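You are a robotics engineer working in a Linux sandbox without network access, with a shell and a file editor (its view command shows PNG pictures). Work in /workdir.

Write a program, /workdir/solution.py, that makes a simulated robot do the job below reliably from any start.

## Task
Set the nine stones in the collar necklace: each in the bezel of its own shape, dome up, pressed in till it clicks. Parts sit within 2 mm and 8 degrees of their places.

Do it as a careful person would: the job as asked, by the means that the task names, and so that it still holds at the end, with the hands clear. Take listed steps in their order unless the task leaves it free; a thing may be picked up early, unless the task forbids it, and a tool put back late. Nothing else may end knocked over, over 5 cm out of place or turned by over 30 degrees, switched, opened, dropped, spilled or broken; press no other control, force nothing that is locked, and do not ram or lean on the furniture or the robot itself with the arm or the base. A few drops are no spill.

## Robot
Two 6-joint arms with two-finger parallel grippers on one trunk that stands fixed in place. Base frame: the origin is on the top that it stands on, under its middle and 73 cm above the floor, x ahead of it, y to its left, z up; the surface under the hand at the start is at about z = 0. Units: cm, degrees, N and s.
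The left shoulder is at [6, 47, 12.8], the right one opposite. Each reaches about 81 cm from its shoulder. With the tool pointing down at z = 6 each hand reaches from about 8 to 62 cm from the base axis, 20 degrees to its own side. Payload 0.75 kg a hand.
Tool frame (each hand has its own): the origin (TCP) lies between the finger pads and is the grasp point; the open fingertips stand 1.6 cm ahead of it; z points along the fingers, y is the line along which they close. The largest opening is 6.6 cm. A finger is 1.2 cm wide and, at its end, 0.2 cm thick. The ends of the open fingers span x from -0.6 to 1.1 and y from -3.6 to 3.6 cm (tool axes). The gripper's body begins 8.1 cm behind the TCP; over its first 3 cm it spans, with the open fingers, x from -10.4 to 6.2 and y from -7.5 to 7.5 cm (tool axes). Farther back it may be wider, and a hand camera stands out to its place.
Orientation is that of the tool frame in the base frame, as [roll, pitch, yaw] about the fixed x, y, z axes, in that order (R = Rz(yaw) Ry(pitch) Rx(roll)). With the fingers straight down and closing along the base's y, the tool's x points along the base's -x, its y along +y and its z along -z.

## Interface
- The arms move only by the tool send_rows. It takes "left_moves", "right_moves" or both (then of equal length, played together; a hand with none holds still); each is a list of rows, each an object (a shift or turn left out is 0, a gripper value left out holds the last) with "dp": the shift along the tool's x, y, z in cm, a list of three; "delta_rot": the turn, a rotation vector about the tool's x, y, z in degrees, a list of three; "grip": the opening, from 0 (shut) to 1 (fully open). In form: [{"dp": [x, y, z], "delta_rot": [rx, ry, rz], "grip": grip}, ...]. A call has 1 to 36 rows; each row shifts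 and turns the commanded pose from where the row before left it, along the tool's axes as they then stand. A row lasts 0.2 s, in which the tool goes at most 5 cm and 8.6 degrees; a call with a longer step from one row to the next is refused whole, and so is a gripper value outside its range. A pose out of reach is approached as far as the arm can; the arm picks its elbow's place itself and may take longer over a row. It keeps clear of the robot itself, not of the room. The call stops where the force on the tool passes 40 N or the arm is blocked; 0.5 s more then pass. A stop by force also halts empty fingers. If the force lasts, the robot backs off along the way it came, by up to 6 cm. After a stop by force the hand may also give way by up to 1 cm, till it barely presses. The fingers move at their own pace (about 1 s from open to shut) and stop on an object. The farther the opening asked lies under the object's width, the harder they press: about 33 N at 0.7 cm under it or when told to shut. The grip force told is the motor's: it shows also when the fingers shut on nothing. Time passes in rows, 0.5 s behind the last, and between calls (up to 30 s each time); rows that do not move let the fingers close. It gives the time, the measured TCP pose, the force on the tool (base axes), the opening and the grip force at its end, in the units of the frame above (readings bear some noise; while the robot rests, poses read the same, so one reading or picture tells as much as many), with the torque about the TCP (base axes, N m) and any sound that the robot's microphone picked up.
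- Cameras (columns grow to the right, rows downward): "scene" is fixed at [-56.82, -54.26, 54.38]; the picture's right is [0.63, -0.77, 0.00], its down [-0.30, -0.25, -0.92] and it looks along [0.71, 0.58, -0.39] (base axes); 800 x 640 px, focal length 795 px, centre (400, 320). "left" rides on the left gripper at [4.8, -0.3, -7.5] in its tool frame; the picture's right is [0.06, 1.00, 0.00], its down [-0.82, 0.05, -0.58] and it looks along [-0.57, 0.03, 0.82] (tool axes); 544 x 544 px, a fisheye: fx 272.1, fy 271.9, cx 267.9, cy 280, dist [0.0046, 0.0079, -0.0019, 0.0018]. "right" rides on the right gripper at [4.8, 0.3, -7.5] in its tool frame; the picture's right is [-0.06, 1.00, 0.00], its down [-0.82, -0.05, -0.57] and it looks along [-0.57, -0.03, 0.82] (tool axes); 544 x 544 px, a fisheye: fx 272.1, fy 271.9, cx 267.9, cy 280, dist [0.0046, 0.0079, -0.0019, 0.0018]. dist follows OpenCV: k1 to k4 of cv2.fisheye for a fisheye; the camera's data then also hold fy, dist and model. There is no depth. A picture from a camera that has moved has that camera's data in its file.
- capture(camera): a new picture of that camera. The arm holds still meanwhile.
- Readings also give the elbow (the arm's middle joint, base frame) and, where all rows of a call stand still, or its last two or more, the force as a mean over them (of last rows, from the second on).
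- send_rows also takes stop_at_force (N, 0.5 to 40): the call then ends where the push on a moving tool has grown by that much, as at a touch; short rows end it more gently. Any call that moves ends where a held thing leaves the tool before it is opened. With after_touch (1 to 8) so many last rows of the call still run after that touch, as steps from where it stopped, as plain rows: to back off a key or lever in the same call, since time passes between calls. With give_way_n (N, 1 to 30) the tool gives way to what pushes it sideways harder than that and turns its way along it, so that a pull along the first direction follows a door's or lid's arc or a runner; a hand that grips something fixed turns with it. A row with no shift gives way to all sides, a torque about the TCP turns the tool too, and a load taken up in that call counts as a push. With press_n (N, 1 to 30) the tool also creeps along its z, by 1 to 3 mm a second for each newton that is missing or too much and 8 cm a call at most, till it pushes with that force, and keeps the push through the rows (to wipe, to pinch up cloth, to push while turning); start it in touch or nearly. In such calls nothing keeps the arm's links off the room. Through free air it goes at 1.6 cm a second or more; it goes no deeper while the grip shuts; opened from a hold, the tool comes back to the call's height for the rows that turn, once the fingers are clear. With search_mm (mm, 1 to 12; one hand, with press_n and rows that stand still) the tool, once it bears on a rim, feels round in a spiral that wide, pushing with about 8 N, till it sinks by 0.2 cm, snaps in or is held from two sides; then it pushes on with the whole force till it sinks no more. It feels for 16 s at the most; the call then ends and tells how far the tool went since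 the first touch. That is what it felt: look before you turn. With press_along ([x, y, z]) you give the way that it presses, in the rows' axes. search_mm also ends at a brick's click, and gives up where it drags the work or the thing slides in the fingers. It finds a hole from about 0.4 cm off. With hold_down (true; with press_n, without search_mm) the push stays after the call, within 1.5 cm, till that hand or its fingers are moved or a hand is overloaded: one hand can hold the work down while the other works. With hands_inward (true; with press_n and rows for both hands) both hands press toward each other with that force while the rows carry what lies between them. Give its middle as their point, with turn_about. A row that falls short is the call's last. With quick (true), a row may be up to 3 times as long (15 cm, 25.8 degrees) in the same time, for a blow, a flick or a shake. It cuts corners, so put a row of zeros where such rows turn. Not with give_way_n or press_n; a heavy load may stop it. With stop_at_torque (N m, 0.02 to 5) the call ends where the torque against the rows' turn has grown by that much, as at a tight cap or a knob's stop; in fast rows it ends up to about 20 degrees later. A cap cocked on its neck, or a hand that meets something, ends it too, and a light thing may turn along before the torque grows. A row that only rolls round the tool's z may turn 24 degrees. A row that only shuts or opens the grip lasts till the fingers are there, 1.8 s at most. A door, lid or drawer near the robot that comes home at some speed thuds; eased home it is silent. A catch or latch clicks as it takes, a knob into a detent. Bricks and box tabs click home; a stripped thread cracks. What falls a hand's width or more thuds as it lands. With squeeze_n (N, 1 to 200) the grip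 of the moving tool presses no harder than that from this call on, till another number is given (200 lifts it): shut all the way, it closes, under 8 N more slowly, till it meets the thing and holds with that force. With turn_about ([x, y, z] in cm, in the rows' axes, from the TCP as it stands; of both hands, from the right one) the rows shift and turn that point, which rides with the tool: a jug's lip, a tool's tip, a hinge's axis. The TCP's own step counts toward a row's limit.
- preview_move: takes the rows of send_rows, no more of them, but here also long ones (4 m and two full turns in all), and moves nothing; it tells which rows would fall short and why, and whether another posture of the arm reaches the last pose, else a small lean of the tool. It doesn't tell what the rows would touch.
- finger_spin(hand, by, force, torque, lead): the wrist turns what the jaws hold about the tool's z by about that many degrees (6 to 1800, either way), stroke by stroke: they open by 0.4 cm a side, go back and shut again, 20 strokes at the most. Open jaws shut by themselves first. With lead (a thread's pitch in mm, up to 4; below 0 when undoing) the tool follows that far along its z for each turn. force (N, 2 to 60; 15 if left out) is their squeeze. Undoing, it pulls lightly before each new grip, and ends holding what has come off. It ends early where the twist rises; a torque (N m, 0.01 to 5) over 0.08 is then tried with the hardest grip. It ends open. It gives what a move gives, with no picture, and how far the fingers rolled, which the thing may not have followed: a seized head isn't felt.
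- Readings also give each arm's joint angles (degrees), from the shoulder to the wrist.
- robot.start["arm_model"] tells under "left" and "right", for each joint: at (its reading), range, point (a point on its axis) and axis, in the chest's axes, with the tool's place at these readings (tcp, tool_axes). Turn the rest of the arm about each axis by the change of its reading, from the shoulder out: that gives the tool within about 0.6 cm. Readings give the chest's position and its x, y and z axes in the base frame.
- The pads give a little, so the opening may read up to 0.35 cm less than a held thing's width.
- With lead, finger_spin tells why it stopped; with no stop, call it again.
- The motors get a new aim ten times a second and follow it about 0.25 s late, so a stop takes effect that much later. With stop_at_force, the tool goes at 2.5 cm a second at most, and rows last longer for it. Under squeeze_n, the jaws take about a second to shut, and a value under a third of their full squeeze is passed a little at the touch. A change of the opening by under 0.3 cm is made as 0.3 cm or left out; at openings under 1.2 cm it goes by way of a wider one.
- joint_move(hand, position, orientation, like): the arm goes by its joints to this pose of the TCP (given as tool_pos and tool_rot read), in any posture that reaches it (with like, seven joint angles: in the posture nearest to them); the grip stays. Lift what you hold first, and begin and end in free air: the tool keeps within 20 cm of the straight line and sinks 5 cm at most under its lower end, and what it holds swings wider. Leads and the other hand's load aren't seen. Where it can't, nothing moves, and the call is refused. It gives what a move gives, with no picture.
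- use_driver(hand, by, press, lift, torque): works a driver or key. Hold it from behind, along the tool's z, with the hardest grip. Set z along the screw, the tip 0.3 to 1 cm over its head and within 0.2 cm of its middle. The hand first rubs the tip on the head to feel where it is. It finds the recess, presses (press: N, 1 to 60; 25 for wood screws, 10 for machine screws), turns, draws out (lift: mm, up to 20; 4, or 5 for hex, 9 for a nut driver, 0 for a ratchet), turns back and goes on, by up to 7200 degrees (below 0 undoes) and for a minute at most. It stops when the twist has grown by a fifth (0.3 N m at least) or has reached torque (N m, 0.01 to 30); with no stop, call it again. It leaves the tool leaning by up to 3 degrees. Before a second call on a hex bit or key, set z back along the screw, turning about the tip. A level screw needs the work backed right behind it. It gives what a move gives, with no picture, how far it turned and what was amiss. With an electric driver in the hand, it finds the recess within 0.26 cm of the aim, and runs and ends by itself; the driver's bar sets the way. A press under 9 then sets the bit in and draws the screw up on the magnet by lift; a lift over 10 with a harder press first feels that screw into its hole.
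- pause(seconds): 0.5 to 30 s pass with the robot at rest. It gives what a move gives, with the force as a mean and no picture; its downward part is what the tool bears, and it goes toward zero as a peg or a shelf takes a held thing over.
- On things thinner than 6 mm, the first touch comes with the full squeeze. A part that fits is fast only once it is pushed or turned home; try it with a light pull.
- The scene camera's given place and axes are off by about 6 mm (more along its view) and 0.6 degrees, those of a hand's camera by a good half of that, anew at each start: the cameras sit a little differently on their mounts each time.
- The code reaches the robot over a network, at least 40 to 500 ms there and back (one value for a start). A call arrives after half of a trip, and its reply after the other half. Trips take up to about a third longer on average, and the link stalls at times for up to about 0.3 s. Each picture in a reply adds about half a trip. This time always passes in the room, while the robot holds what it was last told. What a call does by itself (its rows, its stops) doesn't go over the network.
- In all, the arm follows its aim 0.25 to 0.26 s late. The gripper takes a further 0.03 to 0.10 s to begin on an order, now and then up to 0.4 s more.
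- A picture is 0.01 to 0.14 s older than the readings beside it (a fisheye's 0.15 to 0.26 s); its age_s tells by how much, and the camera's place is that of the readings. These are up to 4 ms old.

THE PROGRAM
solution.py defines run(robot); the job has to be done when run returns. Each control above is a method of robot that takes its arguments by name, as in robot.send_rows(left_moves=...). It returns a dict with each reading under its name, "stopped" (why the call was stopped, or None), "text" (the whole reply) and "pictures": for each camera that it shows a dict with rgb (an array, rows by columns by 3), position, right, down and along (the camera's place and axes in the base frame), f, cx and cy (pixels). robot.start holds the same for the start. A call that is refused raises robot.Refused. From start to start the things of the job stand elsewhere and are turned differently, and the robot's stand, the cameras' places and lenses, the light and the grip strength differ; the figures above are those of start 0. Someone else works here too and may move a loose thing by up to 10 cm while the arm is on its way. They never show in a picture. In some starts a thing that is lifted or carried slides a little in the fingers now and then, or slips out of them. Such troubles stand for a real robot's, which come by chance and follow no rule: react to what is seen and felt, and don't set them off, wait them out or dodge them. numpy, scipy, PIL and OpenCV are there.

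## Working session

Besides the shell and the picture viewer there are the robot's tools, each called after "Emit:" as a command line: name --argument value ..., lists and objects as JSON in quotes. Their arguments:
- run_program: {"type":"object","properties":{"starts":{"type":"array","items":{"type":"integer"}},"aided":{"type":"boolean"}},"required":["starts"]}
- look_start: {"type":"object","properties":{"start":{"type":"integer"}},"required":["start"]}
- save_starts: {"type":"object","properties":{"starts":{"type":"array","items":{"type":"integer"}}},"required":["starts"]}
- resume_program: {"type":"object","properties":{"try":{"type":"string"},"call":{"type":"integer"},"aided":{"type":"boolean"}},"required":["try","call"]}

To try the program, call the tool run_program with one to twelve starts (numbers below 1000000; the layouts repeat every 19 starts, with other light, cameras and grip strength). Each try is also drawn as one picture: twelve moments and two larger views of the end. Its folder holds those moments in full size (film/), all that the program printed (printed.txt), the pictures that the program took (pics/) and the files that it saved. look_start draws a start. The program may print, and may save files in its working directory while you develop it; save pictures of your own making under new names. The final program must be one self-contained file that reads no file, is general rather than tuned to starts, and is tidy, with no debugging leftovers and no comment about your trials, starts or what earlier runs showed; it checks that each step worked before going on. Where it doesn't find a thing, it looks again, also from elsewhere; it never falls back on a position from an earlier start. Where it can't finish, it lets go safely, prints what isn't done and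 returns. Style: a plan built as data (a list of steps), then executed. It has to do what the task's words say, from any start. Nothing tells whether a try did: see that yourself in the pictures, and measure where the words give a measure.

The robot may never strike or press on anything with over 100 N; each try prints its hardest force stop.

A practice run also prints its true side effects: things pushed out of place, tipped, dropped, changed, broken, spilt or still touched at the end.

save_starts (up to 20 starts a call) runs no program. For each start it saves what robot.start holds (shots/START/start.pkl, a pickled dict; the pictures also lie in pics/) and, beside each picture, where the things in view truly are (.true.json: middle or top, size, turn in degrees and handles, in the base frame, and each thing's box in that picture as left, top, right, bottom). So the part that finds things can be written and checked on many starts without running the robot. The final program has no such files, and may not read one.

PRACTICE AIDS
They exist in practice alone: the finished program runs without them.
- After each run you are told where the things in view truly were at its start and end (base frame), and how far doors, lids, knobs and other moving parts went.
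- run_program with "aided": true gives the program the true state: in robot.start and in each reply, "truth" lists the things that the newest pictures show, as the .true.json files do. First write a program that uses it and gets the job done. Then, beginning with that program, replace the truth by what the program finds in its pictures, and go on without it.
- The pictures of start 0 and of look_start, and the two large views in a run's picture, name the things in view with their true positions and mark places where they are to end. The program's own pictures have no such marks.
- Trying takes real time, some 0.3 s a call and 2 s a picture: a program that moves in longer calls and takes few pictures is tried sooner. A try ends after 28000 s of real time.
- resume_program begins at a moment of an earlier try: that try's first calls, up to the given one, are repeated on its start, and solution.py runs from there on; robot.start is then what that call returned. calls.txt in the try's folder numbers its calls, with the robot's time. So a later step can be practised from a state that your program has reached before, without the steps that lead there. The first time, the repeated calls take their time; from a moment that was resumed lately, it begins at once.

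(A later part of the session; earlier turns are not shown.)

```bash
cd /workdir; head -42 runs/017_start103/trace.txt | cut -c1-200; echo ....; grep -n -B16 -A26 "Setback: the left" runs/017_start103/trace.txt | cut -c1-210
```

```text
#0 t=0 STEP find_necklace left
   #3 t=5 r move [ 32. -47.  20.] 180 err [ 0.11 -0.08 -0.11 -0.1   0.2  -0.4 ] F [4.8 1.7 2.1] w 6.6
   #6 t=9 l move [24. 20. 27.] 180 err [ 0.26  0.05  0.02  0.1   0.1  -0.5 ] F [ 4.7 -4.5  2.4] w 6.6
   #7 t=9 l mount [ 5.13 -0.11 -7.61] [(0.88, array([ 5.13, -0.11, -7.61]))]
   #7 t=9 l calib pts 644 match 0.85 pred miss [ 0.31  1.74 -0.26  2.74 -0.49 -0.01]
#7 t=9 STEP calibrate left
   #9 t=14 l move [26.44 16.59 10.  ] 180 err [-0.1  -0.23 -0.05  0.02 -0.17 -0.07] F [-0.9  0.9  2. ] w 6.6
   #10 t=14 l mount [ 5.13 -0.11 -7.6 ] [(0.88, array([ 5.13, -0.11, -7.59]))]
   #10 t=14 l calib pts 502 match 0.98 pred miss [ 0.22  0.08 -0.15 -0.19  0.09  0.3 ]
   #12 t=23 l move [19.44 16.59 10.  ] 0 err [-0.3   0.07 -0.11  0.06  0.14  0.37] F [ 1.4 -1.6 -1.3] w 6.6
   #13 t=23 l mount [ 5.13 -0.11 -7.59] [(0.83, array([ 5.13, -0.11, -7.57]))]
   #13 t=23 l calib pts 473 match 0.98 pred miss [-0.05 -0.04 -0.02 -0.55  0.33  0.05]
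#13 t=23 STEP find_necklace right
   #15 t=32 l move [32. 47. 20.] 180 err [-0.07 -0.07  0.19  0.13 -0.67 -0.21] F [-4.  -1.1 -2.7] w 6.6
   #17 t=36 r move [ 24. -20.  27.] 180 err [0.05 0.   0.33 0.2  0.   0.5 ] F [-2.2 -4.3 -3.4] w 6.6
   #18 t=36 r mount [ 5.08  0.57 -7.93] [(0.99, array([ 5.08,  0.57, -7.93]))]
   #20 t=40 r move [ 36. -24.  24.] 180 err [-0.27  0.13  0.04  0.2  -0.   -0.1 ] F [-6.6 -3.3 -3.3] w 6.6
   #21 t=40 r mount [ 5.08  0.56 -7.94] [(0.97, array([ 5.09,  0.56, -7.95]))]
   #23 t=44 r move [ 14. -24.  24.] 180 err [-0.09  0.01 -0.1   0.4  -0.2   0.2 ] F [2.5 4.5 1.8] w 6.6
   #24 t=44 r mount [ 5.08  0.57 -7.93] [(0.92, array([ 5.09,  0.57, -7.91]))]
   #26 t=49 r move [28. -4. 19.] 180 err [ 0.46 -0.09 -0.33  0.1  -0.1  -0.2 ] F [-4.7 -8.7 -3.6] w 6.6
   #27 t=49 r mount [ 5.08  0.57 -7.93] [(1.0, array([ 5.08,  0.56, -7.93]))]
   #29 t=54 r move [ 40. -10.  16.] 180 err [ 0.02  0.02  0.12 -0.1   0.1  -0.4 ] F [-6.6 -7.  -3.1] w 6.6
   #30 t=54 r mount [ 5.08  0.57 -7.93] [(1.0, array([ 5.08,  0.57, -7.93]))]
Setback: the necklace wasn't found.
#30 t=54 STEP find_necklace right
   #32 t=58 r move [ 24. -20.  27.] 180 err [ 0.17  0.15  0.21  0.2  -0.2   0.5 ] F [4.6 4.5 3.6] w 6.6
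   #33 t=58 r mount [ 5.08  0.57 -7.93] [(0.99, array([ 5.08,  0.57, -7.93]))]
   #35 t=62 r move [ 36. -24.  24.] 180 err [-0.08 -0.02  0.08  0.    0.2  -0.  ] F [-6.3 -3.5 -3.3] w 6.6
   #36 t=62 r mount [ 5.08  0.57 -7.93] [(0.98, array([ 5.08,  0.56, -7.94]))]
   #38 t=67 r move [ 14. -24.  24.] 180 err [ 0.2  -0.07 -0.08  0.   -0.1   0.2 ] F [3.2 3.7 2.6] w 6.6
   #39 t=67 r mount [ 5.08  0.57 -7.93] [(0.94, array([ 5.09,  0.57, -7.91]))]
   #41 t=72 r move [28. -4. 19.] 180 err [-0.33 -0.1  -0.04 -0.2   0.1  -0.2 ] F [-5.  -7.7 -3.2] w 6.6
   #42 t=72 r mount [ 5.08  0.57 -7.93] [(1.0, array([ 5.08,  0.56, -7.93]))]
   #42 t=72 r calib pts 524 match 0.93 pred miss [ 1.79 -0.53 -1.09 -2.31 -4.57  0.47]
#42 t=72 STEP calibrate right
   #44 t=76 r move [26.44  2.59 10.  ] 180 err [-0.2   0.06 -0.27 -0.18  0.01  0.59] F [-4.3 -9.3 -0.5] w 6.6
   #45 t=76 r mount [ 5.08  0.57 -7.93] [(0.97, array([ 5.08,  0.56, -7.93]))]
   #45 t=76 r calib pts 523 match 0.90 pred miss [-0.07 -0.15 -0.03 -0.28  0.67 -0.13]
   #47 t=85 r move [19.44  2.59 10.  ] 0 err [ 0.02 -0.13  0.14  0.16  0.12 -0.53] F [ 2.4 10.   0.7] w 6.6
   #48 t=85 r mount [ 5.08  0.57 -7.93] [(0.96, array([ 5.08,  0.57, -7.92]))]
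   #48 t=85 r calib pts 462 match 0.92 pred miss [-0.1  -0.02 -0.08  0.48  0.32 -0.16]
....
299-#286 t=484 STEP check_seat  oval left [17.56 -4.3   0.91] bezel 2
300-   #287 t=484 l calib pts 267 match 0.87 pred miss [ 0.   -0.04  0.    0.15  0.01  0.07]
301-   #287 t=484 fit_stone oval match 0.95 vs guess [ 0.08 -0.02  0.11  1.69 -0.86  1.59] world [17.9   6.34  2.81  1.54 -0.85  2.32]
302-#287 t=484 STEP press  oval left [17.56 -4.3   0.91] bezel 2
303-   #290 t=488 l move [17.82  6.31  5.8 ] -1 err [ 0.01 -0.08 -0.09  0.13 -0.27  0.01] F [-2.8  6.4 -0.1] w 0.0
304-   #291 t=489 l move [17.82  6.31  5.  ] -1 err [ 0.1  -0.1   0.09  0.03 -0.15 -0.01] F [-0.3 -1.3  3. ] w 0.0
305-   #292 t=491 l move [17.82  6.31  4.4 ] -1 err [ 0.05  0.01  0.08  0.13 -0.04 -0.03] F [ 0.  -0.3  1.7] w 0.0
306-   #293 t=493 l touch [17.82  6.31  4.  ] -1 err [ 0.04  0.01  0.09  0.12 -0.04  0.06] F [ 0.6 -0.5  4.2] w 0.0
307-   #294 t=495 l push 8 err [ 0.05  0.01 -0.   -0.08 -0.04  0.15] F [ 0.52 -1.45 15.03]
308-   #295 TEXT ['heard: snap'] None
309-   #295 t=497 l push 20 err [ 0.04  0.07 -0.09  0.03 -0.03 -0.15] F [ 1.34 -3.88 23.35]
310-   #296 t=499 l push 0 err [-0.03  0.04 -0.1   0.02  0.17  0.05] F [ 0.98 -1.52 -0.34]
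311-   #297 t=501 l move [17.82  6.31  4.9 ] -1 err [-0.13  0.03 -0.09  0.03  0.16 -0.12] F [ 0.1 -0.8 -4.2] w 0.0
312-   #298 t=503 l move [17.82  6.31  5.8 ] -1 err [ 0.01 -0.06 -0.12  0.03  0.14  0.01] F [-0.4 -0.7 -4.4] w 0.0
313-#298 t=503 STEP pick_up  square left [13.   34.38  0.9 ] bezel 3
314-   #301 TEXT ["stopped in row 12 (left hand): the arm was blocked (arm near the robot's body); the commanded pose is now the measured one"] stopped in row 12 (left hand): the arm was blocked (arm near the r
315:Setback: the left arm didn't finish its move (stopped in row 12 (left hand): the arm was blocked (arm near the robot's body); the commanded pose is now the measured one).
316-#301 t=507 STEP pick_up  square left [13.   34.38  0.9 ] bezel 3
317-   #303 preview left hand would fall short: row 1 (row 1: the arm would meet the robot's body; short by 1.4 cm and 0.0 degrees; no clear
318-   #304 preview left hand would fall short: row 3 (row 3: the arm would meet the robot's body; short by 2.8 cm and 0.0 degrees; no clear
319-   #305 preview left hand would fall short: row 5 (row 5: the arm would meet the robot's body; short by 2.6 cm and 0.0 degrees; no clear
320-   #306 preview left hand would fall short: row 2 (row 2: the arm would meet the robot's body; short by 1.5 cm and 7.0 degrees; no clear
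321-   #307 preview left hand would fall short: row 4 (row 4: the arm would meet the robot's body; short by 2.0 cm and 0.0 degrees; no clear
322-   #308 preview left hand would fall short: row 6 (row 6: the arm would meet the robot's body; short by 2.3 cm and 0.0 degrees; no clear
323-   #309 preview left hand would fall short: row 2 (row 2: the arm would meet the robot's body; short by 1.4 cm and 7.0 degrees; no clear
324-   #310 preview left hand would fall short: row 4 (row 4: the arm would meet the robot's body; short by 2.7 cm and 0.0 degrees; no clear
325-   #311 preview left hand would fall short: row 6 (row 6: the arm would meet the robot's body; short by 2.9 cm and 0.0 degrees; no clear
326-   #312 preview left hand would fall short: row 2 (row 2: the arm would meet the robot's body; short by 1.1 cm and 12.0 degrees; no clea
327-   #313 preview left hand would fall short: row 4 (row 4: the arm would meet the robot's body; short by 0.9 cm and 0.0 degrees; no clear
328-   #314 preview left hand would fall short: row 6 (row 6: the arm would meet the robot's body; short by 0.5 cm and 0.0 degrees; no clear
329-   #315 preview left hand would fall short: row 2 (row 2: the arm would meet the robot's body; short by 1.1 cm and 13.0 degrees; no clea
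330-   #316 preview left hand would fall short: row 4 (row 4: the arm would meet the robot's body; short by 2.8 cm and 0.0 degrees; no clear
331-   #317 preview left hand would fall short: row 6 (row 6: the arm would meet the robot's body; short by 2.8 cm and 0.0 degrees; no clear
332-   #318 preview left hand would fall short: row 3 (row 3: the arm would meet the robot's body; short by 1.1 cm and 21.0 degrees; no clea
333-   #319 preview left hand would fall short: row 5 (row 5: the arm would meet the robot's body; short by 2.4 cm and 0.0 degrees; no clear
334-   #320 preview left hand would fall short: row 7 (row 7: the arm would meet the robot's body; short by 2.1 cm and 0.0 degrees; no clear
335-   #321 preview left hand would fall short: row 2, 3 (row 2: the arm would meet the robot's body; short by 0.3 cm and 8.0 degrees; no cl
336-   #322 preview left hand would fall short: row 5 (row 5: the arm would meet the robot's body; short by 0.4 cm and 0.0 degrees; no clear
337-   #323 preview left hand would fall short: row 7 (row 7: the arm would meet the robot's body; short by 1.1 cm and 0.0 degrees; no clear
338-   #326 t=523 l move [13.   34.38  5.8 ] 74 err [ 0.12  0.    0.   -0.24 -0.05 -0.27] F [ 0.7 -5.1  0.4] w 6.6
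339-   #327 t=523 measure_stone square match 0.79 [13.05 34.02  0.9   0.    0.   43.42]
340-   #328 preview left hand would fall short: row 2, 3 (row 2: the arm would meet the robot's body; short by 0.2 cm and 17.0 degrees; no c
341-   #329 preview left hand would fall short: row 5 (row 5: the arm would meet the robot's body; short by 6.0 cm and 0.0 degrees; no clear
```

```bash
cd /workdir; grep -n -B11 -A22 "Setback" runs/017_start104/trace.txt | cut -c1-200
```

```text
25-#24 t=41 STEP find_stones 
26-    necklace [22.25 -5.94  0.    0.    0.   -0.19] loose [('t', [19.6, -24.9, 0.9]), ('s', [11.8, 18.8, 0.9]), ('s', [20.8, -20.1, 0.9]), ('h', [29.7, -21.5, 0.9]), ('r', [14.8, -27.9, 0.9]), ('o',
27-#24 t=41 STEP pick_up  teardrop right [ 19.65 -24.88   0.9 ] bezel 0
28-   #27 t=44 r move [ 19.65 -24.88   5.8 ] -0 err [ 0.18  0.06  0.21 -0.03 -0.04 -0.37] F [ 1.6  4.8 -0.6] w 6.59
29-   #28 t=44 measure_stone teardrop match 1.00 [ 19.39 -24.97   0.9    0.     0.   130.16]
30-   #32 t=54 r move [ 19.68 -25.31   4.8 ] 130 err [ 0.04 -0.02 -0.01 -0.3   0.03  0.22] F [ 0.2 -0.8  2.4] w 3.59
31-   #33 t=55 r move [ 19.68 -25.31   2.65] 130 err [ 0.04  0.08  0.27  0.09 -0.16  0.16] F [0.2 0.2 2.2] w 3.59
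32-   #34 t=57 r move [ 19.68 -25.31   3.25] 130 err [ 0.12  0.11  0.1   0.3  -0.38 -0.03] F [ 1.  -0.8 -4.4] w 3.59
33-   #35 t=58 r move [ 19.68 -25.31   2.65] 130 err [-0.15 -0.04  0.03  0.03  0.18  0.15] F [0.1 1.5 2.2] w 3.59
34-   #36 t=60 r move [ 19.68 -25.31   1.3 ] 130 err [-0.07  0.06 -0.05 -0.19  0.37  0.21] F [-0.4  1.5  3.7] w 3.59
35-   #37 t=61 r grip 0.00 moved [ 0.01 -0.13 -0.06] w 0.0 25.9
36:Setback: the grip on a teardrop stone failed.
37-   #38 t=62 r grip 0.70 moved [ 0.01  0.03 -0.02] w 0.61 0.1
38-   #39 t=63 r move [ 19.64 -25.35   2.37] 130 err [ 0.13  0.06  0.03  0.29 -0.27 -0.06] F [ 1.9 -0.7 -4.7] w 0.61
39-   #40 t=65 r move [ 19.77 -25.29   5.8 ] 130 err [-0.09 -0.14 -0.06 -0.03 -0.    0.  ] F [ 0.8  0.3 -4.6] w 0.61
40-#40 t=65 STEP find_stones 
41-   #42 t=68 r move [ 24. -20.  27.] 180 err [ 0.09  0.31  0.09  0.44 -0.16 -0.19] F [-4.  -4.1 -3.9] w 6.57
42-    necklace [22.25 -5.94  0.    0.    0.   -0.19] loose [('s', [11.8, 18.8, 0.9]), ('s', [20.8, -20.1, 0.9]), ('h', [29.7, -21.5, 0.9]), ('r', [14.8, -27.9, 0.9]), ('o', [14.0, -20.7, 0.9]), ('h',
43-#43 t=68 STEP pick_up  teardrop right [ 23.9  -29.94   0.9 ] bezel 0
44-   #46 t=71 r move [ 23.9  -29.94   5.8 ] 180 err [-0.19 -0.14  0.02 -0.27  0.23 -0.19] F [-0.3  1.6  2.4] w 6.57
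45-   #47 t=71 measure_stone teardrop match 0.97 [ 23.7  -29.88   0.89   0.     0.   126.78]
46-   #50 t=75 r move [ 23.97 -30.24   4.8 ] 127 err [-0.14 -0.13 -0.15 -0.06  0.15  0.29] F [1.7 0.7 1. ] w 3.57
47-   #51 t=77 r move [ 23.97 -30.24   2.64] 127 err [-0.09  0.01  0.    0.02 -0.17  0.13] F [ 1.2 -0.1  2.9] w 3.57
48-   #52 t=78 r move [ 23.97 -30.24   1.29] 127 err [-0.06  0.01 -0.02 -0.2   0.04 -0.01] F [0.7 0.5 2.1] w 3.57
49-   #53 t=80 r grip 0.00 moved [-0.08  0.07 -0.06] w 2.49 32.5
50-    held [ 0.3   0.   -0.32  0.    0.    0.  ]
51-#53 t=80 STEP carry  teardrop right [ 23.7  -29.88   0.89] bezel 0
52-   #55 t=81 r move [ 23.82 -30.16   5.4 ] 127 err [ 0.01  0.01  0.05 -0.13  0.16  0.13] F [-0.2  0.2 -4.1] w 2.49
53-   #57 t=90 r move [16.14 -5.92  5.32] -0 err [ 0.06 -0.03 -0.18  0.09  0.02 -0.17] F [-1.8 -6.6 -0.1] w 2.49
54-   #58 t=90 fit_stone teardrop match 0.98 vs guess [-0.04  0.01 -0.06  0.85 -0.27  0.8 ] world [16.46 -5.94  4.76  0.94 -0.25  0.44]
55-   #58 t=90 r calib pts 400 match 0.89 pred miss [-0.05 -0.03 -0.03 -0.11  0.24 -0.09]
56-    held [ 0.26  0.02 -0.37  0.79 -0.15  0.75]
57-#58 t=90 STEP lower_in  teardrop right [ 23.7  -29.88   0.89] bezel 0
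58-   #59 t=92 r move [16.17 -5.93  4.07] -1 err [0.   0.06 0.05 0.23 0.06 0.71] F [-0.8 -4.7  0.7] w 2.49
```

```bash
cd /workdir; ls; ls dev runs | head -100; wc -l dev/p*.py; cat dev/build.sh
```

```text
__pycache__
dev
mont.py
pics
runs
shots
solution.py
start0
summ.py
v
dev:
a.py
an1.py
an2.py
an3.py
an4.py
an5.py
b.py
ba.py
ba0.pkl
ba1.pkl
ba2.py
build.sh
cal.py
cal2.py
calpics.pkl
clean.py
col.py
collect.py
e1.py
e2.py
e3.py
ev3.py
ev3_0.pkl
ev3_1.pkl
ev4.py
ev5.py
ev6.py
ev7.py
explib.py
fg.py
fing.pkl
fitlag.py
fitmesh.py
fitmesh2.py
inh2.py
inhand.py
kin.py
lib.py
logwrap.py
mesh.pkl
mkres.py
mot.py
old
ov.py
p1_geometry.py
p2_vision.py
p3_arm.py
p4_job.py
plot.py
st.py
stone.pkl
t1.py
t2.py
vis.py
x1.py
x2.py
x3.py
x4.py
x5.py

runs:
002_start4
003_start0
004_start0
005_start26
005_start7
006_start0
007_start0
008_start0
009_start0
010_start0
011_start0
012_start0
013_start0
013_start2
013_start8
014_start8
015_start0
015_start11
015_start17
015_start2
015_start4
015_start8
016_start1
016_start10
016_start12
016_start13
016_start14
016_start15
016_start16
016_start3
016_start5
016_start6
016_start7
016_start9
017_start100
017_start101
017_start102
017_start103
  221 dev/p1_geometry.py
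  276 dev/p2_vision.py
  306 dev/p3_arm.py
  503 dev/p4_job.py
   13 dev/plot.py
 1319 total
#!/bin/bash
# build.sh [final | extra.py]
cd /workdir/dev
cat p1_geometry.py p2_vision.py p3_arm.py p4_job.py > clean.py
cp clean.py ../solution.py
if [ "$1" != final ]; then
  [ -n "$1" ] && cat $1 >> ../solution.py
  echo "_STEPS='find_necklace calibrate find_stones pick_up carry lower_in check_seat set_aside put_down press inspect return_to_bezel'.split()" >> ../solution.py
  cat logwrap.py >> ../solution.py
fi
python3 -m py_compile ../solution.py && wc -l ../solution.py
```

```bash
cd /workdir; cat dev/p1_geometry.py dev/p2_vision.py
```

```text
"""Set nine stones in the bezels of a collar necklace.

The necklace's outline serves as the reference: fitted to the hand cameras' pictures, it gives each
arm's true pose, from which the errors of the arm's readings are worked out. A stone is found by its
colour, measured by its outline, gripped by its wall, measured again in the fingers right over its
bezel, lowered in and pressed till it clicks.

Lengths are in cm, angles in degrees, forces in N. A pose is a 4 x 4 matrix; a twist is a shift and a
rotation vector, six numbers.
"""
from collections import Counter
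from dataclasses import dataclass, field

import cv2
import numpy as np
from scipy import ndimage, optimize
from scipy.interpolate import CubicSpline
from scipy.spatial.transform import Rotation


# ---------------------------------------------------------------------------------------------------
# Poses

def pose(shift=(0, 0, 0), turn=(0, 0, 0)):
    matrix = np.eye(4)
    matrix[:3, :3] = cv2.Rodrigues(np.radians(np.asarray(turn, float)))[0]
    matrix[:3, 3] = shift
    return matrix


def level(shift, yaw=0.0):
    return pose(shift, (0, 0, yaw))


def from_twist(twist):
    return pose(twist[:3], twist[3:])


def to_twist(matrix):
    return np.r_[matrix[:3, 3], Rotation.from_matrix(matrix[:3, :3]).as_rotvec(degrees=True)]


def inverse(matrix):
    return np.linalg.inv(matrix)


def transform(matrix, points):
    return np.asarray(points) @ matrix[:3, :3].T + matrix[:3, 3]


def yaw_of(matrix):
    return np.degrees(np.arctan2(matrix[1, 0], matrix[0, 0]))


def tilt_of(matrix):
    return np.degrees(np.arccos(np.clip(matrix[2, 2], -1, 1)))


def wrap(angle, period=360.0):
    return (angle + period / 2) % period - period / 2


def raised(matrix, by):
    return pose((0, 0, by)) @ matrix


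def at_height(matrix, z):
    return raised(matrix, z - matrix[2, 3])


def apart(a, b):
    """Level distance between two poses."""
    return np.linalg.norm(a[:2, 3] - b[:2, 3])


def unit(vectors):
    return vectors / np.maximum(np.linalg.norm(vectors, axis=-1, keepdims=True), 1e-9)


def across(vectors):
    """Plane vectors, turned clockwise by a right angle."""
    return np.stack([vectors[..., 1], -vectors[..., 0]], -1)


def with_z(xy, z):
    return np.c_[xy, np.broadcast_to(z, len(xy))]


FACE_DOWN = pose(turn=(180, 0, 0))


# ---------------------------------------------------------------------------------------------------
# Shapes of the parts. A stone's frame lies in the middle of its flat foot. The necklace's frame lies
# on the table under the middle of its pad, with x towards the clasp; a set stone has the same axes.

STONE_HEIGHT = 1.4
BOARD_TOP, BOARD_RIM, PAD_TOP, PLATE_TOP, BEZEL_RIM, SEAT = 0.9, 1.2, 2.4, 2.58, 2.9, 2.6
PAD_HALF = np.array([10.0, 10.8])
BEZEL_PLAY = 0.045
COLOUR_FRINGE = 0.058  # a stone's colour ends this far inside its true outline


def circle(count):
    angles = np.arange(count) * 2 * np.pi / count
    return np.c_[np.cos(angles), np.sin(angles)]


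def rounded_polygon(sides, apothem, corner):
    angles = (np.arange(sides)[:, None] + 0.5) * 2 * np.pi / sides
    centres = (apothem - corner) / np.cos(np.pi / sides) * np.exp(1j * angles)
    points = (centres + corner * np.exp(1j * (angles + np.linspace(-1, 1, 5) * np.pi / sides))).ravel()
    return np.c_[points.real, points.imag]


def teardrop():
    radii = [1.679, 1.455, 1.245, 1.191, 1.251, 1.409, 1.563, 1.608, 1.598]
    spline = CubicSpline(np.arange(17) * np.pi / 8, radii + radii[-2::-1], bc_type="periodic")
    return circle(48) * spline(np.arange(48) * np.pi / 24)[:, None]


def trace(loop, spacing):
    """Walks round a closed polygon: each point's two corners, its share of the second, its normal."""
    edges = np.roll(loop, -1, 0) - loop
    lengths = np.linalg.norm(edges, axis=1)
    ends = np.r_[0, np.cumsum(lengths)]
    along = np.arange(0, ends[-1], spacing)
    first = np.searchsorted(ends, along, "right") - 1
    share = ((along - ends[first]) / lengths[first])[:, None]
    normals = across(unit(edges[first]))
    normals *= np.sign(np.sum((loop[first] - loop.mean(0)) * normals, axis=1))[:, None]
    return first, (first + 1) % len(loop), share, normals


@dataclass(eq=False)
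class Shape:
    name: str
    outline: np.ndarray
    period: float  # the turn after which it looks the same
    wall: tuple  # the heights between which its side shows upright
    hues: tuple
    grip_yaws: range  # directions, in its frame, that the tool's x may take
    grip_x: float = 0.0  # where it is widest
    mesh: np.ndarray = field(init=False)

    def __post_init__(self):
        seen = self.outline - COLOUR_FRINGE * unit(self.outline)
        low, high = self.wall
        rings = [with_z(seen, low)]
        for angle in np.radians([0, 30, 45, 60, 89]):
            z = high + (STONE_HEIGHT - high) * np.sin(angle) ** 1.43
            rings.append(with_z(seen * (0.505 + 0.495 * np.cos(angle) ** 1.43), z))
        self.mesh = np.vstack(rings)

    @property
    def radius(self):
        return np.linalg.norm(self.outline, axis=1).mean()

    def width(self, grip_yaw):
        return np.ptp(self.outline @ level((0, 0, 0), grip_yaw)[:2, 1])


TEARDROP = Shape("teardrop", teardrop(), 360, (0.02, 1.13), (155, 198), range(0, 360, 180), -0.45)
OVAL = Shape("oval", circle(48) * [1.25, 0.9], 180, (0.0, 1.11), (-15, 20), range(0, 360, 180))
SQUARE = Shape("square", rounded_polygon(4, 0.9, 0.33), 90, (0.06, 1.13), (208, 242), range(0, 360, 90))
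HEXAGON = Shape("hexagonal", rounded_polygon(6, 0.95, 0.09), 60, (0.13, 1.2), (36, 66), range(30, 360, 60))
ROUND = Shape("round", circle(48) * 0.85, 15, (0.15, 1.2), (248, 305), range(0, 360, 15))
SHAPES = (TEARDROP, OVAL, SQUARE, HEXAGON, ROUND)


@dataclass(eq=False)
class Bezel:
    shape: Shape
    x: float
    y: float

    @property
    def seat(self):
        return pose((self.x, self.y, SEAT))


BEZELS = [Bezel(TEARDROP, -5.821, 0.0)] + [
    Bezel(shape, x, side * y)
    for shape, x, y in ((OVAL, -4.663, 3.216), (SQUARE, -2.756, 5.754), (HEXAGON, -0.124, 7.25), (ROUND, 2.762, 7.607))
    for side in (1, -1)]


def plate_edges():
    """The outer and the inner arc of the collar's plate."""
    outer, inner = np.radians(np.linspace(75, 285, 106)), np.radians(np.linspace(85, 275, 76))
    bulge = 1 + 0.013 * np.cos(3 * outer) + 0.003 * np.cos(4 * outer)
    return (np.c_[1.775 + 10.015 * bulge * np.cos(outer), 9.014 * bulge * np.sin(outer)],
            np.c_[2.537 + 5.84 * np.cos(inner), 6.306 * np.sin(inner)])


def necklace_edges(empty_bezels):
    """Rows of x, y, the direction from light to dark, the height seen from either side, and a weight."""
    parts = []

    def add(xy, to_dark, z_from_light, z_from_dark, weight):
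        parts.append(np.c_[xy, to_dark, np.tile([z_from_light, z_from_dark, weight], (len(xy), 1))])

    for arc, side in zip(plate_edges(), (1, -1)):
        add(arc, side * across(unit(np.gradient(arc, axis=0))), PLATE_TOP, 2.51, 1.0)
    for bezel in empty_bezels:
        outline = bezel.shape.outline
        first, second, share, normals = trace(outline, 0.2)
        xy = outline[first] * (1 - share) + outline[second] * share + BEZEL_PLAY * normals
        add(xy + [bezel.x, bezel.y], -normals, BEZEL_RIM, 2.85, 0.7)
    for normal in np.array([[1, 0], [0, 1], [-1, 0], [0, -1]]):
        xy = (normal + np.linspace(-0.9, 0.9, 40)[:, None] * across(normal)) * PAD_HALF
        add(xy, np.tile(-normal, (len(xy), 1)), 0.77, 2.12, 0.3)
    return np.vstack(parts)


# A finger, in the tool's frame with y counted from its pad: the two corners of its tip, and a point on
# each of the two long edges that the hand's camera sees.
FINGER = np.array([[0.882, 0.005, 1.6], [-0.14, -0.017, 1.6], [1.493, 1.7, -1.795], [-1.799, 0.446, -3.0]])
FINGERTIP = np.array([0.3, 0.0, 1.6])
FULL_OPENING = 6.6


# ---------------------------------------------------------------------------------------------------
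# Pictures

def camera_pose(data):
    matrix = pose(data["position"])
    matrix[:3, :3] = Rotation.from_matrix(np.array([data["right"], data["down"], data["along"]]).T).as_matrix()
    return matrix


class Picture:
    """A picture with its lens, the pose it is taken to have, and the fingers' outline if they show."""

    def __init__(self, data, camera, mount=None, opening=None):
        self.rgb = np.asarray(data["rgb"], np.float32)
        self.camera = camera
        self.focal = np.array([data["f"], data.get("fy", data["f"])])
        self.centre = np.array([data["cx"], data["cy"]])
        self.fisheye = np.r_[data["dist"][::-1], 1] if data.get("model") == "fisheye" else None
        self.grey = self.rgb.min(2)
        red, green, blue = np.moveaxis(self.rgb, 2, 0)
        self.chroma = np.stack([0.707 * (red - green), 0.408 * (red + green - 2 * blue)])
        self.tips = None
        if mount is not None:
            corners = (FINGER[0] + [0, opening / 2, 0]) * [[1, -1, 1], [1, 1, 1]]
            self.tips = self.pixels(transform(inverse(mount), corners))

    def pixels(self, points):
        """Where points of the camera's frame show."""
        xy, z = points[..., :2], points[..., 2:]
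        if self.fisheye is None:
            return xy / z * self.focal + self.centre
        angle = np.arctan2(np.linalg.norm(xy, axis=-1, keepdims=True), z)
        return unit(xy) * angle * np.polyval(self.fisheye, angle ** 2) * self.focal + self.centre

    def project(self, points):
        return self.pixels(transform(inverse(self.camera), points))

    def point_at(self, pixel, z):
        """The point at height z that shows at this pixel, or None above the horizon."""
        xy = (np.asarray(pixel) - self.centre) / self.focal
        ray = np.r_[xy, 1]
        if self.fisheye is not None:
            angle = np.linalg.norm(xy)
            for _ in range(5):
                angle = np.linalg.norm(xy) / np.polyval(self.fisheye, angle ** 2)
            ray = np.r_[unit(xy) * np.sin(angle), np.cos(angle)]
        ray = self.camera[:3, :3] @ unit(ray)
        return None if ray[2] > -0.15 else self.camera[:3, 3] + ray * (z - self.camera[2, 3]) / ray[2]

    def shows(self, pixels, between_fingers=False):
        """Which pixels lie in the picture and are not covered by the fingers."""
        u, v = pixels[..., 0], pixels[..., 1]
        height, width = self.grey.shape
        inside = (u > 4) & (v > 4) & (u < width - 5) & (v < height - 5)
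        if self.fisheye is not None:
            inside &= np.linalg.norm(pixels - self.centre, axis=-1) < 1.075 * self.focal[0]
        if self.tips is not None:
            (left, left_v), (right, right_v) = self.tips
            outside = np.maximum(np.maximum(left - u, u - right), 0)
            free = v < np.interp(u, [left, right], [left_v, right_v]) - 7 + np.minimum(0.36 * outside, 40)
            inside &= free | (between_fingers & (u > left) & (u < right) & (v < left_v + 150))
        return inside


def sample(image, pixels):
    return ndimage.map_coordinates(image, [pixels[..., 1], pixels[..., 0]], order=1, mode="nearest")


def profiles(image, pixels, normals, reach):
    """The image along each normal, in quarter pixels and a little beyond the reach."""
    steps = np.arange(-reach - 2, reach + 2.01, 0.25)
    line = pixels[:, None] + normals[:, None] * steps[:, None]
    return sum(sample(image, line + side * across(normals)[:, None]) for side in (-1, 0, 1)) / 3


def steepest_fall(values, reach, least):
    """Where each profile falls fastest, counted from its middle, and whether that is a clear edge."""
    steps = np.arange(-reach - 2, reach + 2.01, 0.25)
    fall = -4 * ndimage.gaussian_filter1d(values, 3, axis=1, order=1)
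    peak = np.zeros(fall.shape, bool)
    peak[:, 8:-8] = (fall[:, 8:-8] >= fall[:, 7:-9]) & (fall[:, 8:-8] > fall[:, 9:-7])
    best = np.clip(np.argmax(np.where(peak, fall * np.exp(-0.35 * (steps / reach) ** 2), 0), axis=1), 1, None)
    rows = np.arange(len(best))
    before, top, after = fall[rows, best - 1], fall[rows, best], fall[rows, best + 1]
    offset = steps[best] + 0.125 * (before - after) / np.minimum(before - 2 * top + after, -1e-6)
    return offset, peak[rows, best] & (top > least)


@dataclass
class Fit:
    pose: np.ndarray  # in the camera's frame
    spread: np.ndarray  # covariance of a twist in the thing's own frame
    points: int  # outline points that should show
    match: float  # the share of them that lie on an edge


def fit_outline(picture, guess, sigmas, find_edges, reaches, blur=0.8):
    """Moves a thing's pose in the camera's frame till its outline lies on the picture's edges.

    find_edges(pose, reach) gives the outline's points in the thing's frame, and for each its normal in
    the picture, the offset of the nearest edge, whether there is one, and a weight. sigmas tell how
    sure the guess is, as a twist in the thing's frame; blur, how many pixels an edge may be off.
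    """
    twist, prior = np.zeros(6), np.diag(1 / np.square(sigmas))
    for reach in reaches:
        points, normals, offsets, found, weights = find_edges(guess @ from_twist(twist), reach)
        if found.sum() < 8:
            return Fit(guess, np.linalg.inv(prior), len(points), 0.0)

        def along_normals(at):
            return np.sum(picture.pixels(transform(guess @ from_twist(at), points)) * normals, axis=1)

        edges = along_normals(twist) + offsets
        for _ in range(4):
            now = along_normals(twist)
            slopes = np.stack([(along_normals(twist + 1e-4 * axis) - now) / 1e-4 for axis in np.eye(6)], 1)
            trust = found * weights / (1 + (4 * (edges - now) / reach) ** 2)
            normal_matrix = slopes.T @ (slopes * trust[:, None]) + prior
            twist = twist + np.linalg.solve(normal_matrix, slopes.T @ (trust * (edges - now)) - prior @ twist)
    match = np.mean(found & (abs(edges - along_normals(twist)) < blur))
    return Fit(guess @ from_twist(twist), np.linalg.inv(normal_matrix), len(points), match)


def edge_normals(picture, seen_pose, points, tangents):
    """Pixels of points on edges, and the edges' normals there."""
    pixels = picture.pixels(transform(seen_pose, points))
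    return pixels, across(unit(picture.pixels(transform(seen_pose, points + 0.01 * tangents)) - pixels))


def fit_fingers(picture, mount, opening):
    """The tool's pose in the frame of its own camera, from the fingers' outline."""
    points, tangents = [], []
    for side in (-1, 1):
        corners = (FINGER + [0, opening / 2, 0]) * [1, side, 1]
        for start, end, count, margin in ((2, 0, 24, 0.06), (0, 1, 8, 0.2), (1, 3, 24, 0.06)):
            edge = corners[end] - corners[start]
            points.append(corners[start] + np.linspace(margin, 1 - margin, count)[:, None] * edge)
            tangents.append(np.tile(side * edge, (count, 1)))
    points, tangents = np.vstack(points), np.vstack(tangents)
    brightness = picture.rgb.mean(2)

    def find_edges(tool, reach):
        pixels, normals = edge_normals(picture, tool, points, tangents)
        return (points, normals, *steepest_fall(profiles(brightness, pixels, normals, reach), reach, 5), 1.0)

    fits = [fit_outline(picture, inverse(mount) @ pose((x, 0, 0)), [1, 1, 1, 0.01, 0.01, 0.01], find_edges,
                        (20, 12, 7, 4, 2, 2)) for x in (0, -0.5, 0.5)]
    return max(fits, key=lambda fit: fit.match)


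def visible_edges(picture, seen_pose, edges):
    """Those of the necklace's edges that should show: points, directions to the dark side, weights."""
    from_dark = np.sum((inverse(seen_pose)[:2, 3] - edges[:, :2]) * edges[:, 2:4], axis=1) > 0
    points = with_z(edges[:, :2], np.where(from_dark, edges[:, 5], edges[:, 4]))
    shown = picture.shows(picture.pixels(transform(seen_pose, points)))
    return points[shown], edges[shown, 2:4], edges[shown, 6]


def fit_necklace(picture, necklace, edges, doubt):
    """The necklace's pose in the camera's frame; doubt is how far, in cm, the guess may be off."""
    guess = inverse(picture.camera) @ necklace
    colourful = cv2.dilate(np.uint8(np.linalg.norm(picture.chroma, axis=0) > 35), np.ones((9, 9), np.uint8))
    smooth = ndimage.gaussian_filter(picture.grey, 2.5)

    def contrast(seen_pose):
        points, to_dark, _ = visible_edges(picture, seen_pose, edges[::2])
        light, dark = (sample(smooth, picture.pixels(transform(seen_pose, points + with_z(side * to_dark, 0))))
                       for side in (-0.25, 0.25))
        return np.clip(light - dark, -40, 40).sum()

    def find_edges(seen_pose, reach):
        points, to_dark, weights = visible_edges(picture, seen_pose, edges)
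        pixels, normals = edge_normals(picture, seen_pose, points, with_z(across(to_dark), 0))
        bare = sample(colourful, pixels) == 0
        offsets, found = steepest_fall(profiles(picture.grey, pixels, normals, reach), reach, 4)
        return points[bare], normals[bare], offsets[bare], found[bare], weights[bare]

    if doubt < 0.5:
        return fit_outline(picture, guess, [1, 1, 1, 3, 3, 3], find_edges, (6, 4, 3, 2, 2))
    grid = np.arange(-doubt, doubt + 0.01, 0.3)
    starts = [max((guess @ level((x, y, z), yaw) for x in grid for y in grid), key=contrast)
              for z in (-0.8, 0.8) for yaw in (-3, 3)]
    fits = [fit_outline(picture, start, [2, 2, 2, 4, 4, 4], find_edges, (12, 9, 7, 5, 4, 3, 3, 2, 2)) for start in starts]
    return max(fits, key=lambda fit: fit.match * fit.points)


def search_necklace(picture):
    """Roughly where on the table the necklace lies, and how well its pattern matches there."""
    cell, half = 0.3, 42
    xs, ys = np.arange(-5, 62, cell), np.arange(-55, 55, cell)
    table = np.stack([*np.meshgrid(xs, ys, indexing="ij"), np.full((len(xs), len(ys)), PLATE_TOP)], -1)
    pixels = picture.project(table)
    shown = picture.shows(pixels, between_fingers=True)
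    brightness = np.log(sample(picture.rgb.mean(2), pixels) + 20)
    plan = np.where(shown, brightness, brightness[shown].mean()).astype(np.float32)
    outer, inner = plate_edges()
    pad = PAD_HALF * [[1, 1], [1, -1], [-1, -1], [-1, 1]]
    areas = [(pad, 0), (np.vstack([outer, inner[::-1]]), 1)] + [(b.shape.outline + [b.x, b.y], 0) for b in BEZELS]
    best = (-1.0, None)
    for yaw in range(0, 360, 6):
        pattern = np.ones((2 * half + 1, 2 * half + 1), np.float32)
        for polygon, value in areas:
            corners = polygon @ level((0, 0, 0), yaw)[:2, :2].T / cell + half
            cv2.fillPoly(pattern, [np.int32(np.round(corners[:, ::-1]))], value)
        scores = cv2.matchTemplate(plan, cv2.GaussianBlur(pattern, (0, 0), 1.2), cv2.TM_CCOEFF_NORMED)
        row, column = np.unravel_index(np.argmax(scores), scores.shape)
        if scores[row, column] > best[0]:
            best = (scores[row, column], level((xs[row + half], ys[column + half], 0), yaw))
    return best


def fit_stone(picture, shape, guess, sigmas, reaches=(6, 4, 2.5, 2)):
    """A stone's pose in the camera's frame, from the outline of its colour."""

    def find_edges(seen_pose, reach):
        corners = picture.pixels(transform(seen_pose, shape.mesh))
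        hull = cv2.convexHull(np.float32(corners), returnPoints=False)[:, 0]
        first, second, share, normals = trace(corners[hull], 1.5)
        points = shape.mesh[hull[first]] * (1 - share) + shape.mesh[hull[second]] * share
        pixels = picture.pixels(transform(seen_pose, points))
        colours = np.stack([profiles(plane, pixels, normals, reach) for plane in picture.chroma], -1)
        inner = [np.median(sample(plane, (pixels + pixels.mean(0)) / 2)) for plane in picture.chroma]
        towards_stone = unit(inner - colours[:, -1])
        return (points, normals, *steepest_fall(np.sum(colours * towards_stone[:, None], -1), reach, 2.5), 1.0)

    return fit_outline(picture, guess, [*sigmas[:5], 0.1 if shape is ROUND else sigmas[5]], find_edges, reaches, 1.2)


def colour_spots(picture, shape):
    """Pixels where something of this stone's colour and size shows."""
    hue, saturation, value = np.moveaxis(cv2.cvtColor(cv2.blur(picture.rgb, (3, 3)) / 255, cv2.COLOR_RGB2HSV), 2, 0)
    low, high = shape.hues
    mask = ((hue - low) % 360 < high - low) & (saturation > 0.27) & (value > 0.18)
    if shape in (OVAL, HEXAGON):
        wood = (hue > 25) & (hue < 45) & (saturation > 0.2) & (value > 0.3)
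        wood_hue, wood_saturation = (np.median(hue[wood]), np.median(saturation[wood])) if wood.any() else (33, 0.4)
        if shape is OVAL:
            mask &= saturation > 0.38
        else:
            mask &= hue * saturation > 1.42 * wood_hue * wood_saturation
    mask = cv2.morphologyEx(np.uint8(mask), cv2.MORPH_OPEN, np.ones((3, 3), np.uint8))
    mask = cv2.morphologyEx(mask, cv2.MORPH_CLOSE, np.ones((5, 5), np.uint8))
    spots = []
    for contour in cv2.findContours(mask, cv2.RETR_EXTERNAL, cv2.CHAIN_APPROX_NONE)[0]:
        hull = cv2.moments(cv2.convexHull(contour))
        if hull["m00"] < 12:
            continue
        pixel = np.array([hull["m10"], hull["m01"]]) / hull["m00"]
        point = picture.point_at(pixel, BOARD_TOP + 0.6)
        if point is not None and -3 < point[0] < 55 and abs(point[1]) < 52:
            expected = cv2.contourArea(cv2.convexHull(np.float32(picture.project(shape.mesh + point - [0, 0, 0.6]))))
            if 0.25 < hull["m00"] / expected < 1.9:
                spots.append(pixel)
    return spots


def on_wood(picture, shape, place):
    """Whether the bare table shows round a stone."""
    pixels = picture.project(transform(place, with_z(circle(36) * (shape.radius + 1.1), 0)))
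    red, green, blue = (sample(picture.rgb[..., plane], pixels[picture.shows(pixels)]) for plane in range(3))
    return np.sum((red > 1.25 * blue) & (green > 1.1 * blue)) > len(red) / 2


def measure_stone(picture, shape, pixel, support):
    """The pose of a stone that stands on its foot at this pixel and height, and how well its outline matches."""
    foot = picture.point_at(pixel, support + 0.6) - [0, 0, 0.6]
    fits = []
    for first_yaw, reaches in ((0, (12, 8, 6, 4, 2.5, 2)), (15, (6, 4, 2.5, 2))):
        fits += [fit_stone(picture, shape, inverse(picture.camera) @ level(foot, first_yaw + yaw),
                           [1, 1, 0.04, 0.2, 0.2, 30], reaches) for yaw in np.arange(0, shape.period, 30)]
        best = max(fits, key=lambda fit: fit.match)
        seen = picture.camera @ best.pose
        foot[:2] = seen[:2, 3]
    return level(seen[:3, 3], yaw_of(seen)), best.match
```

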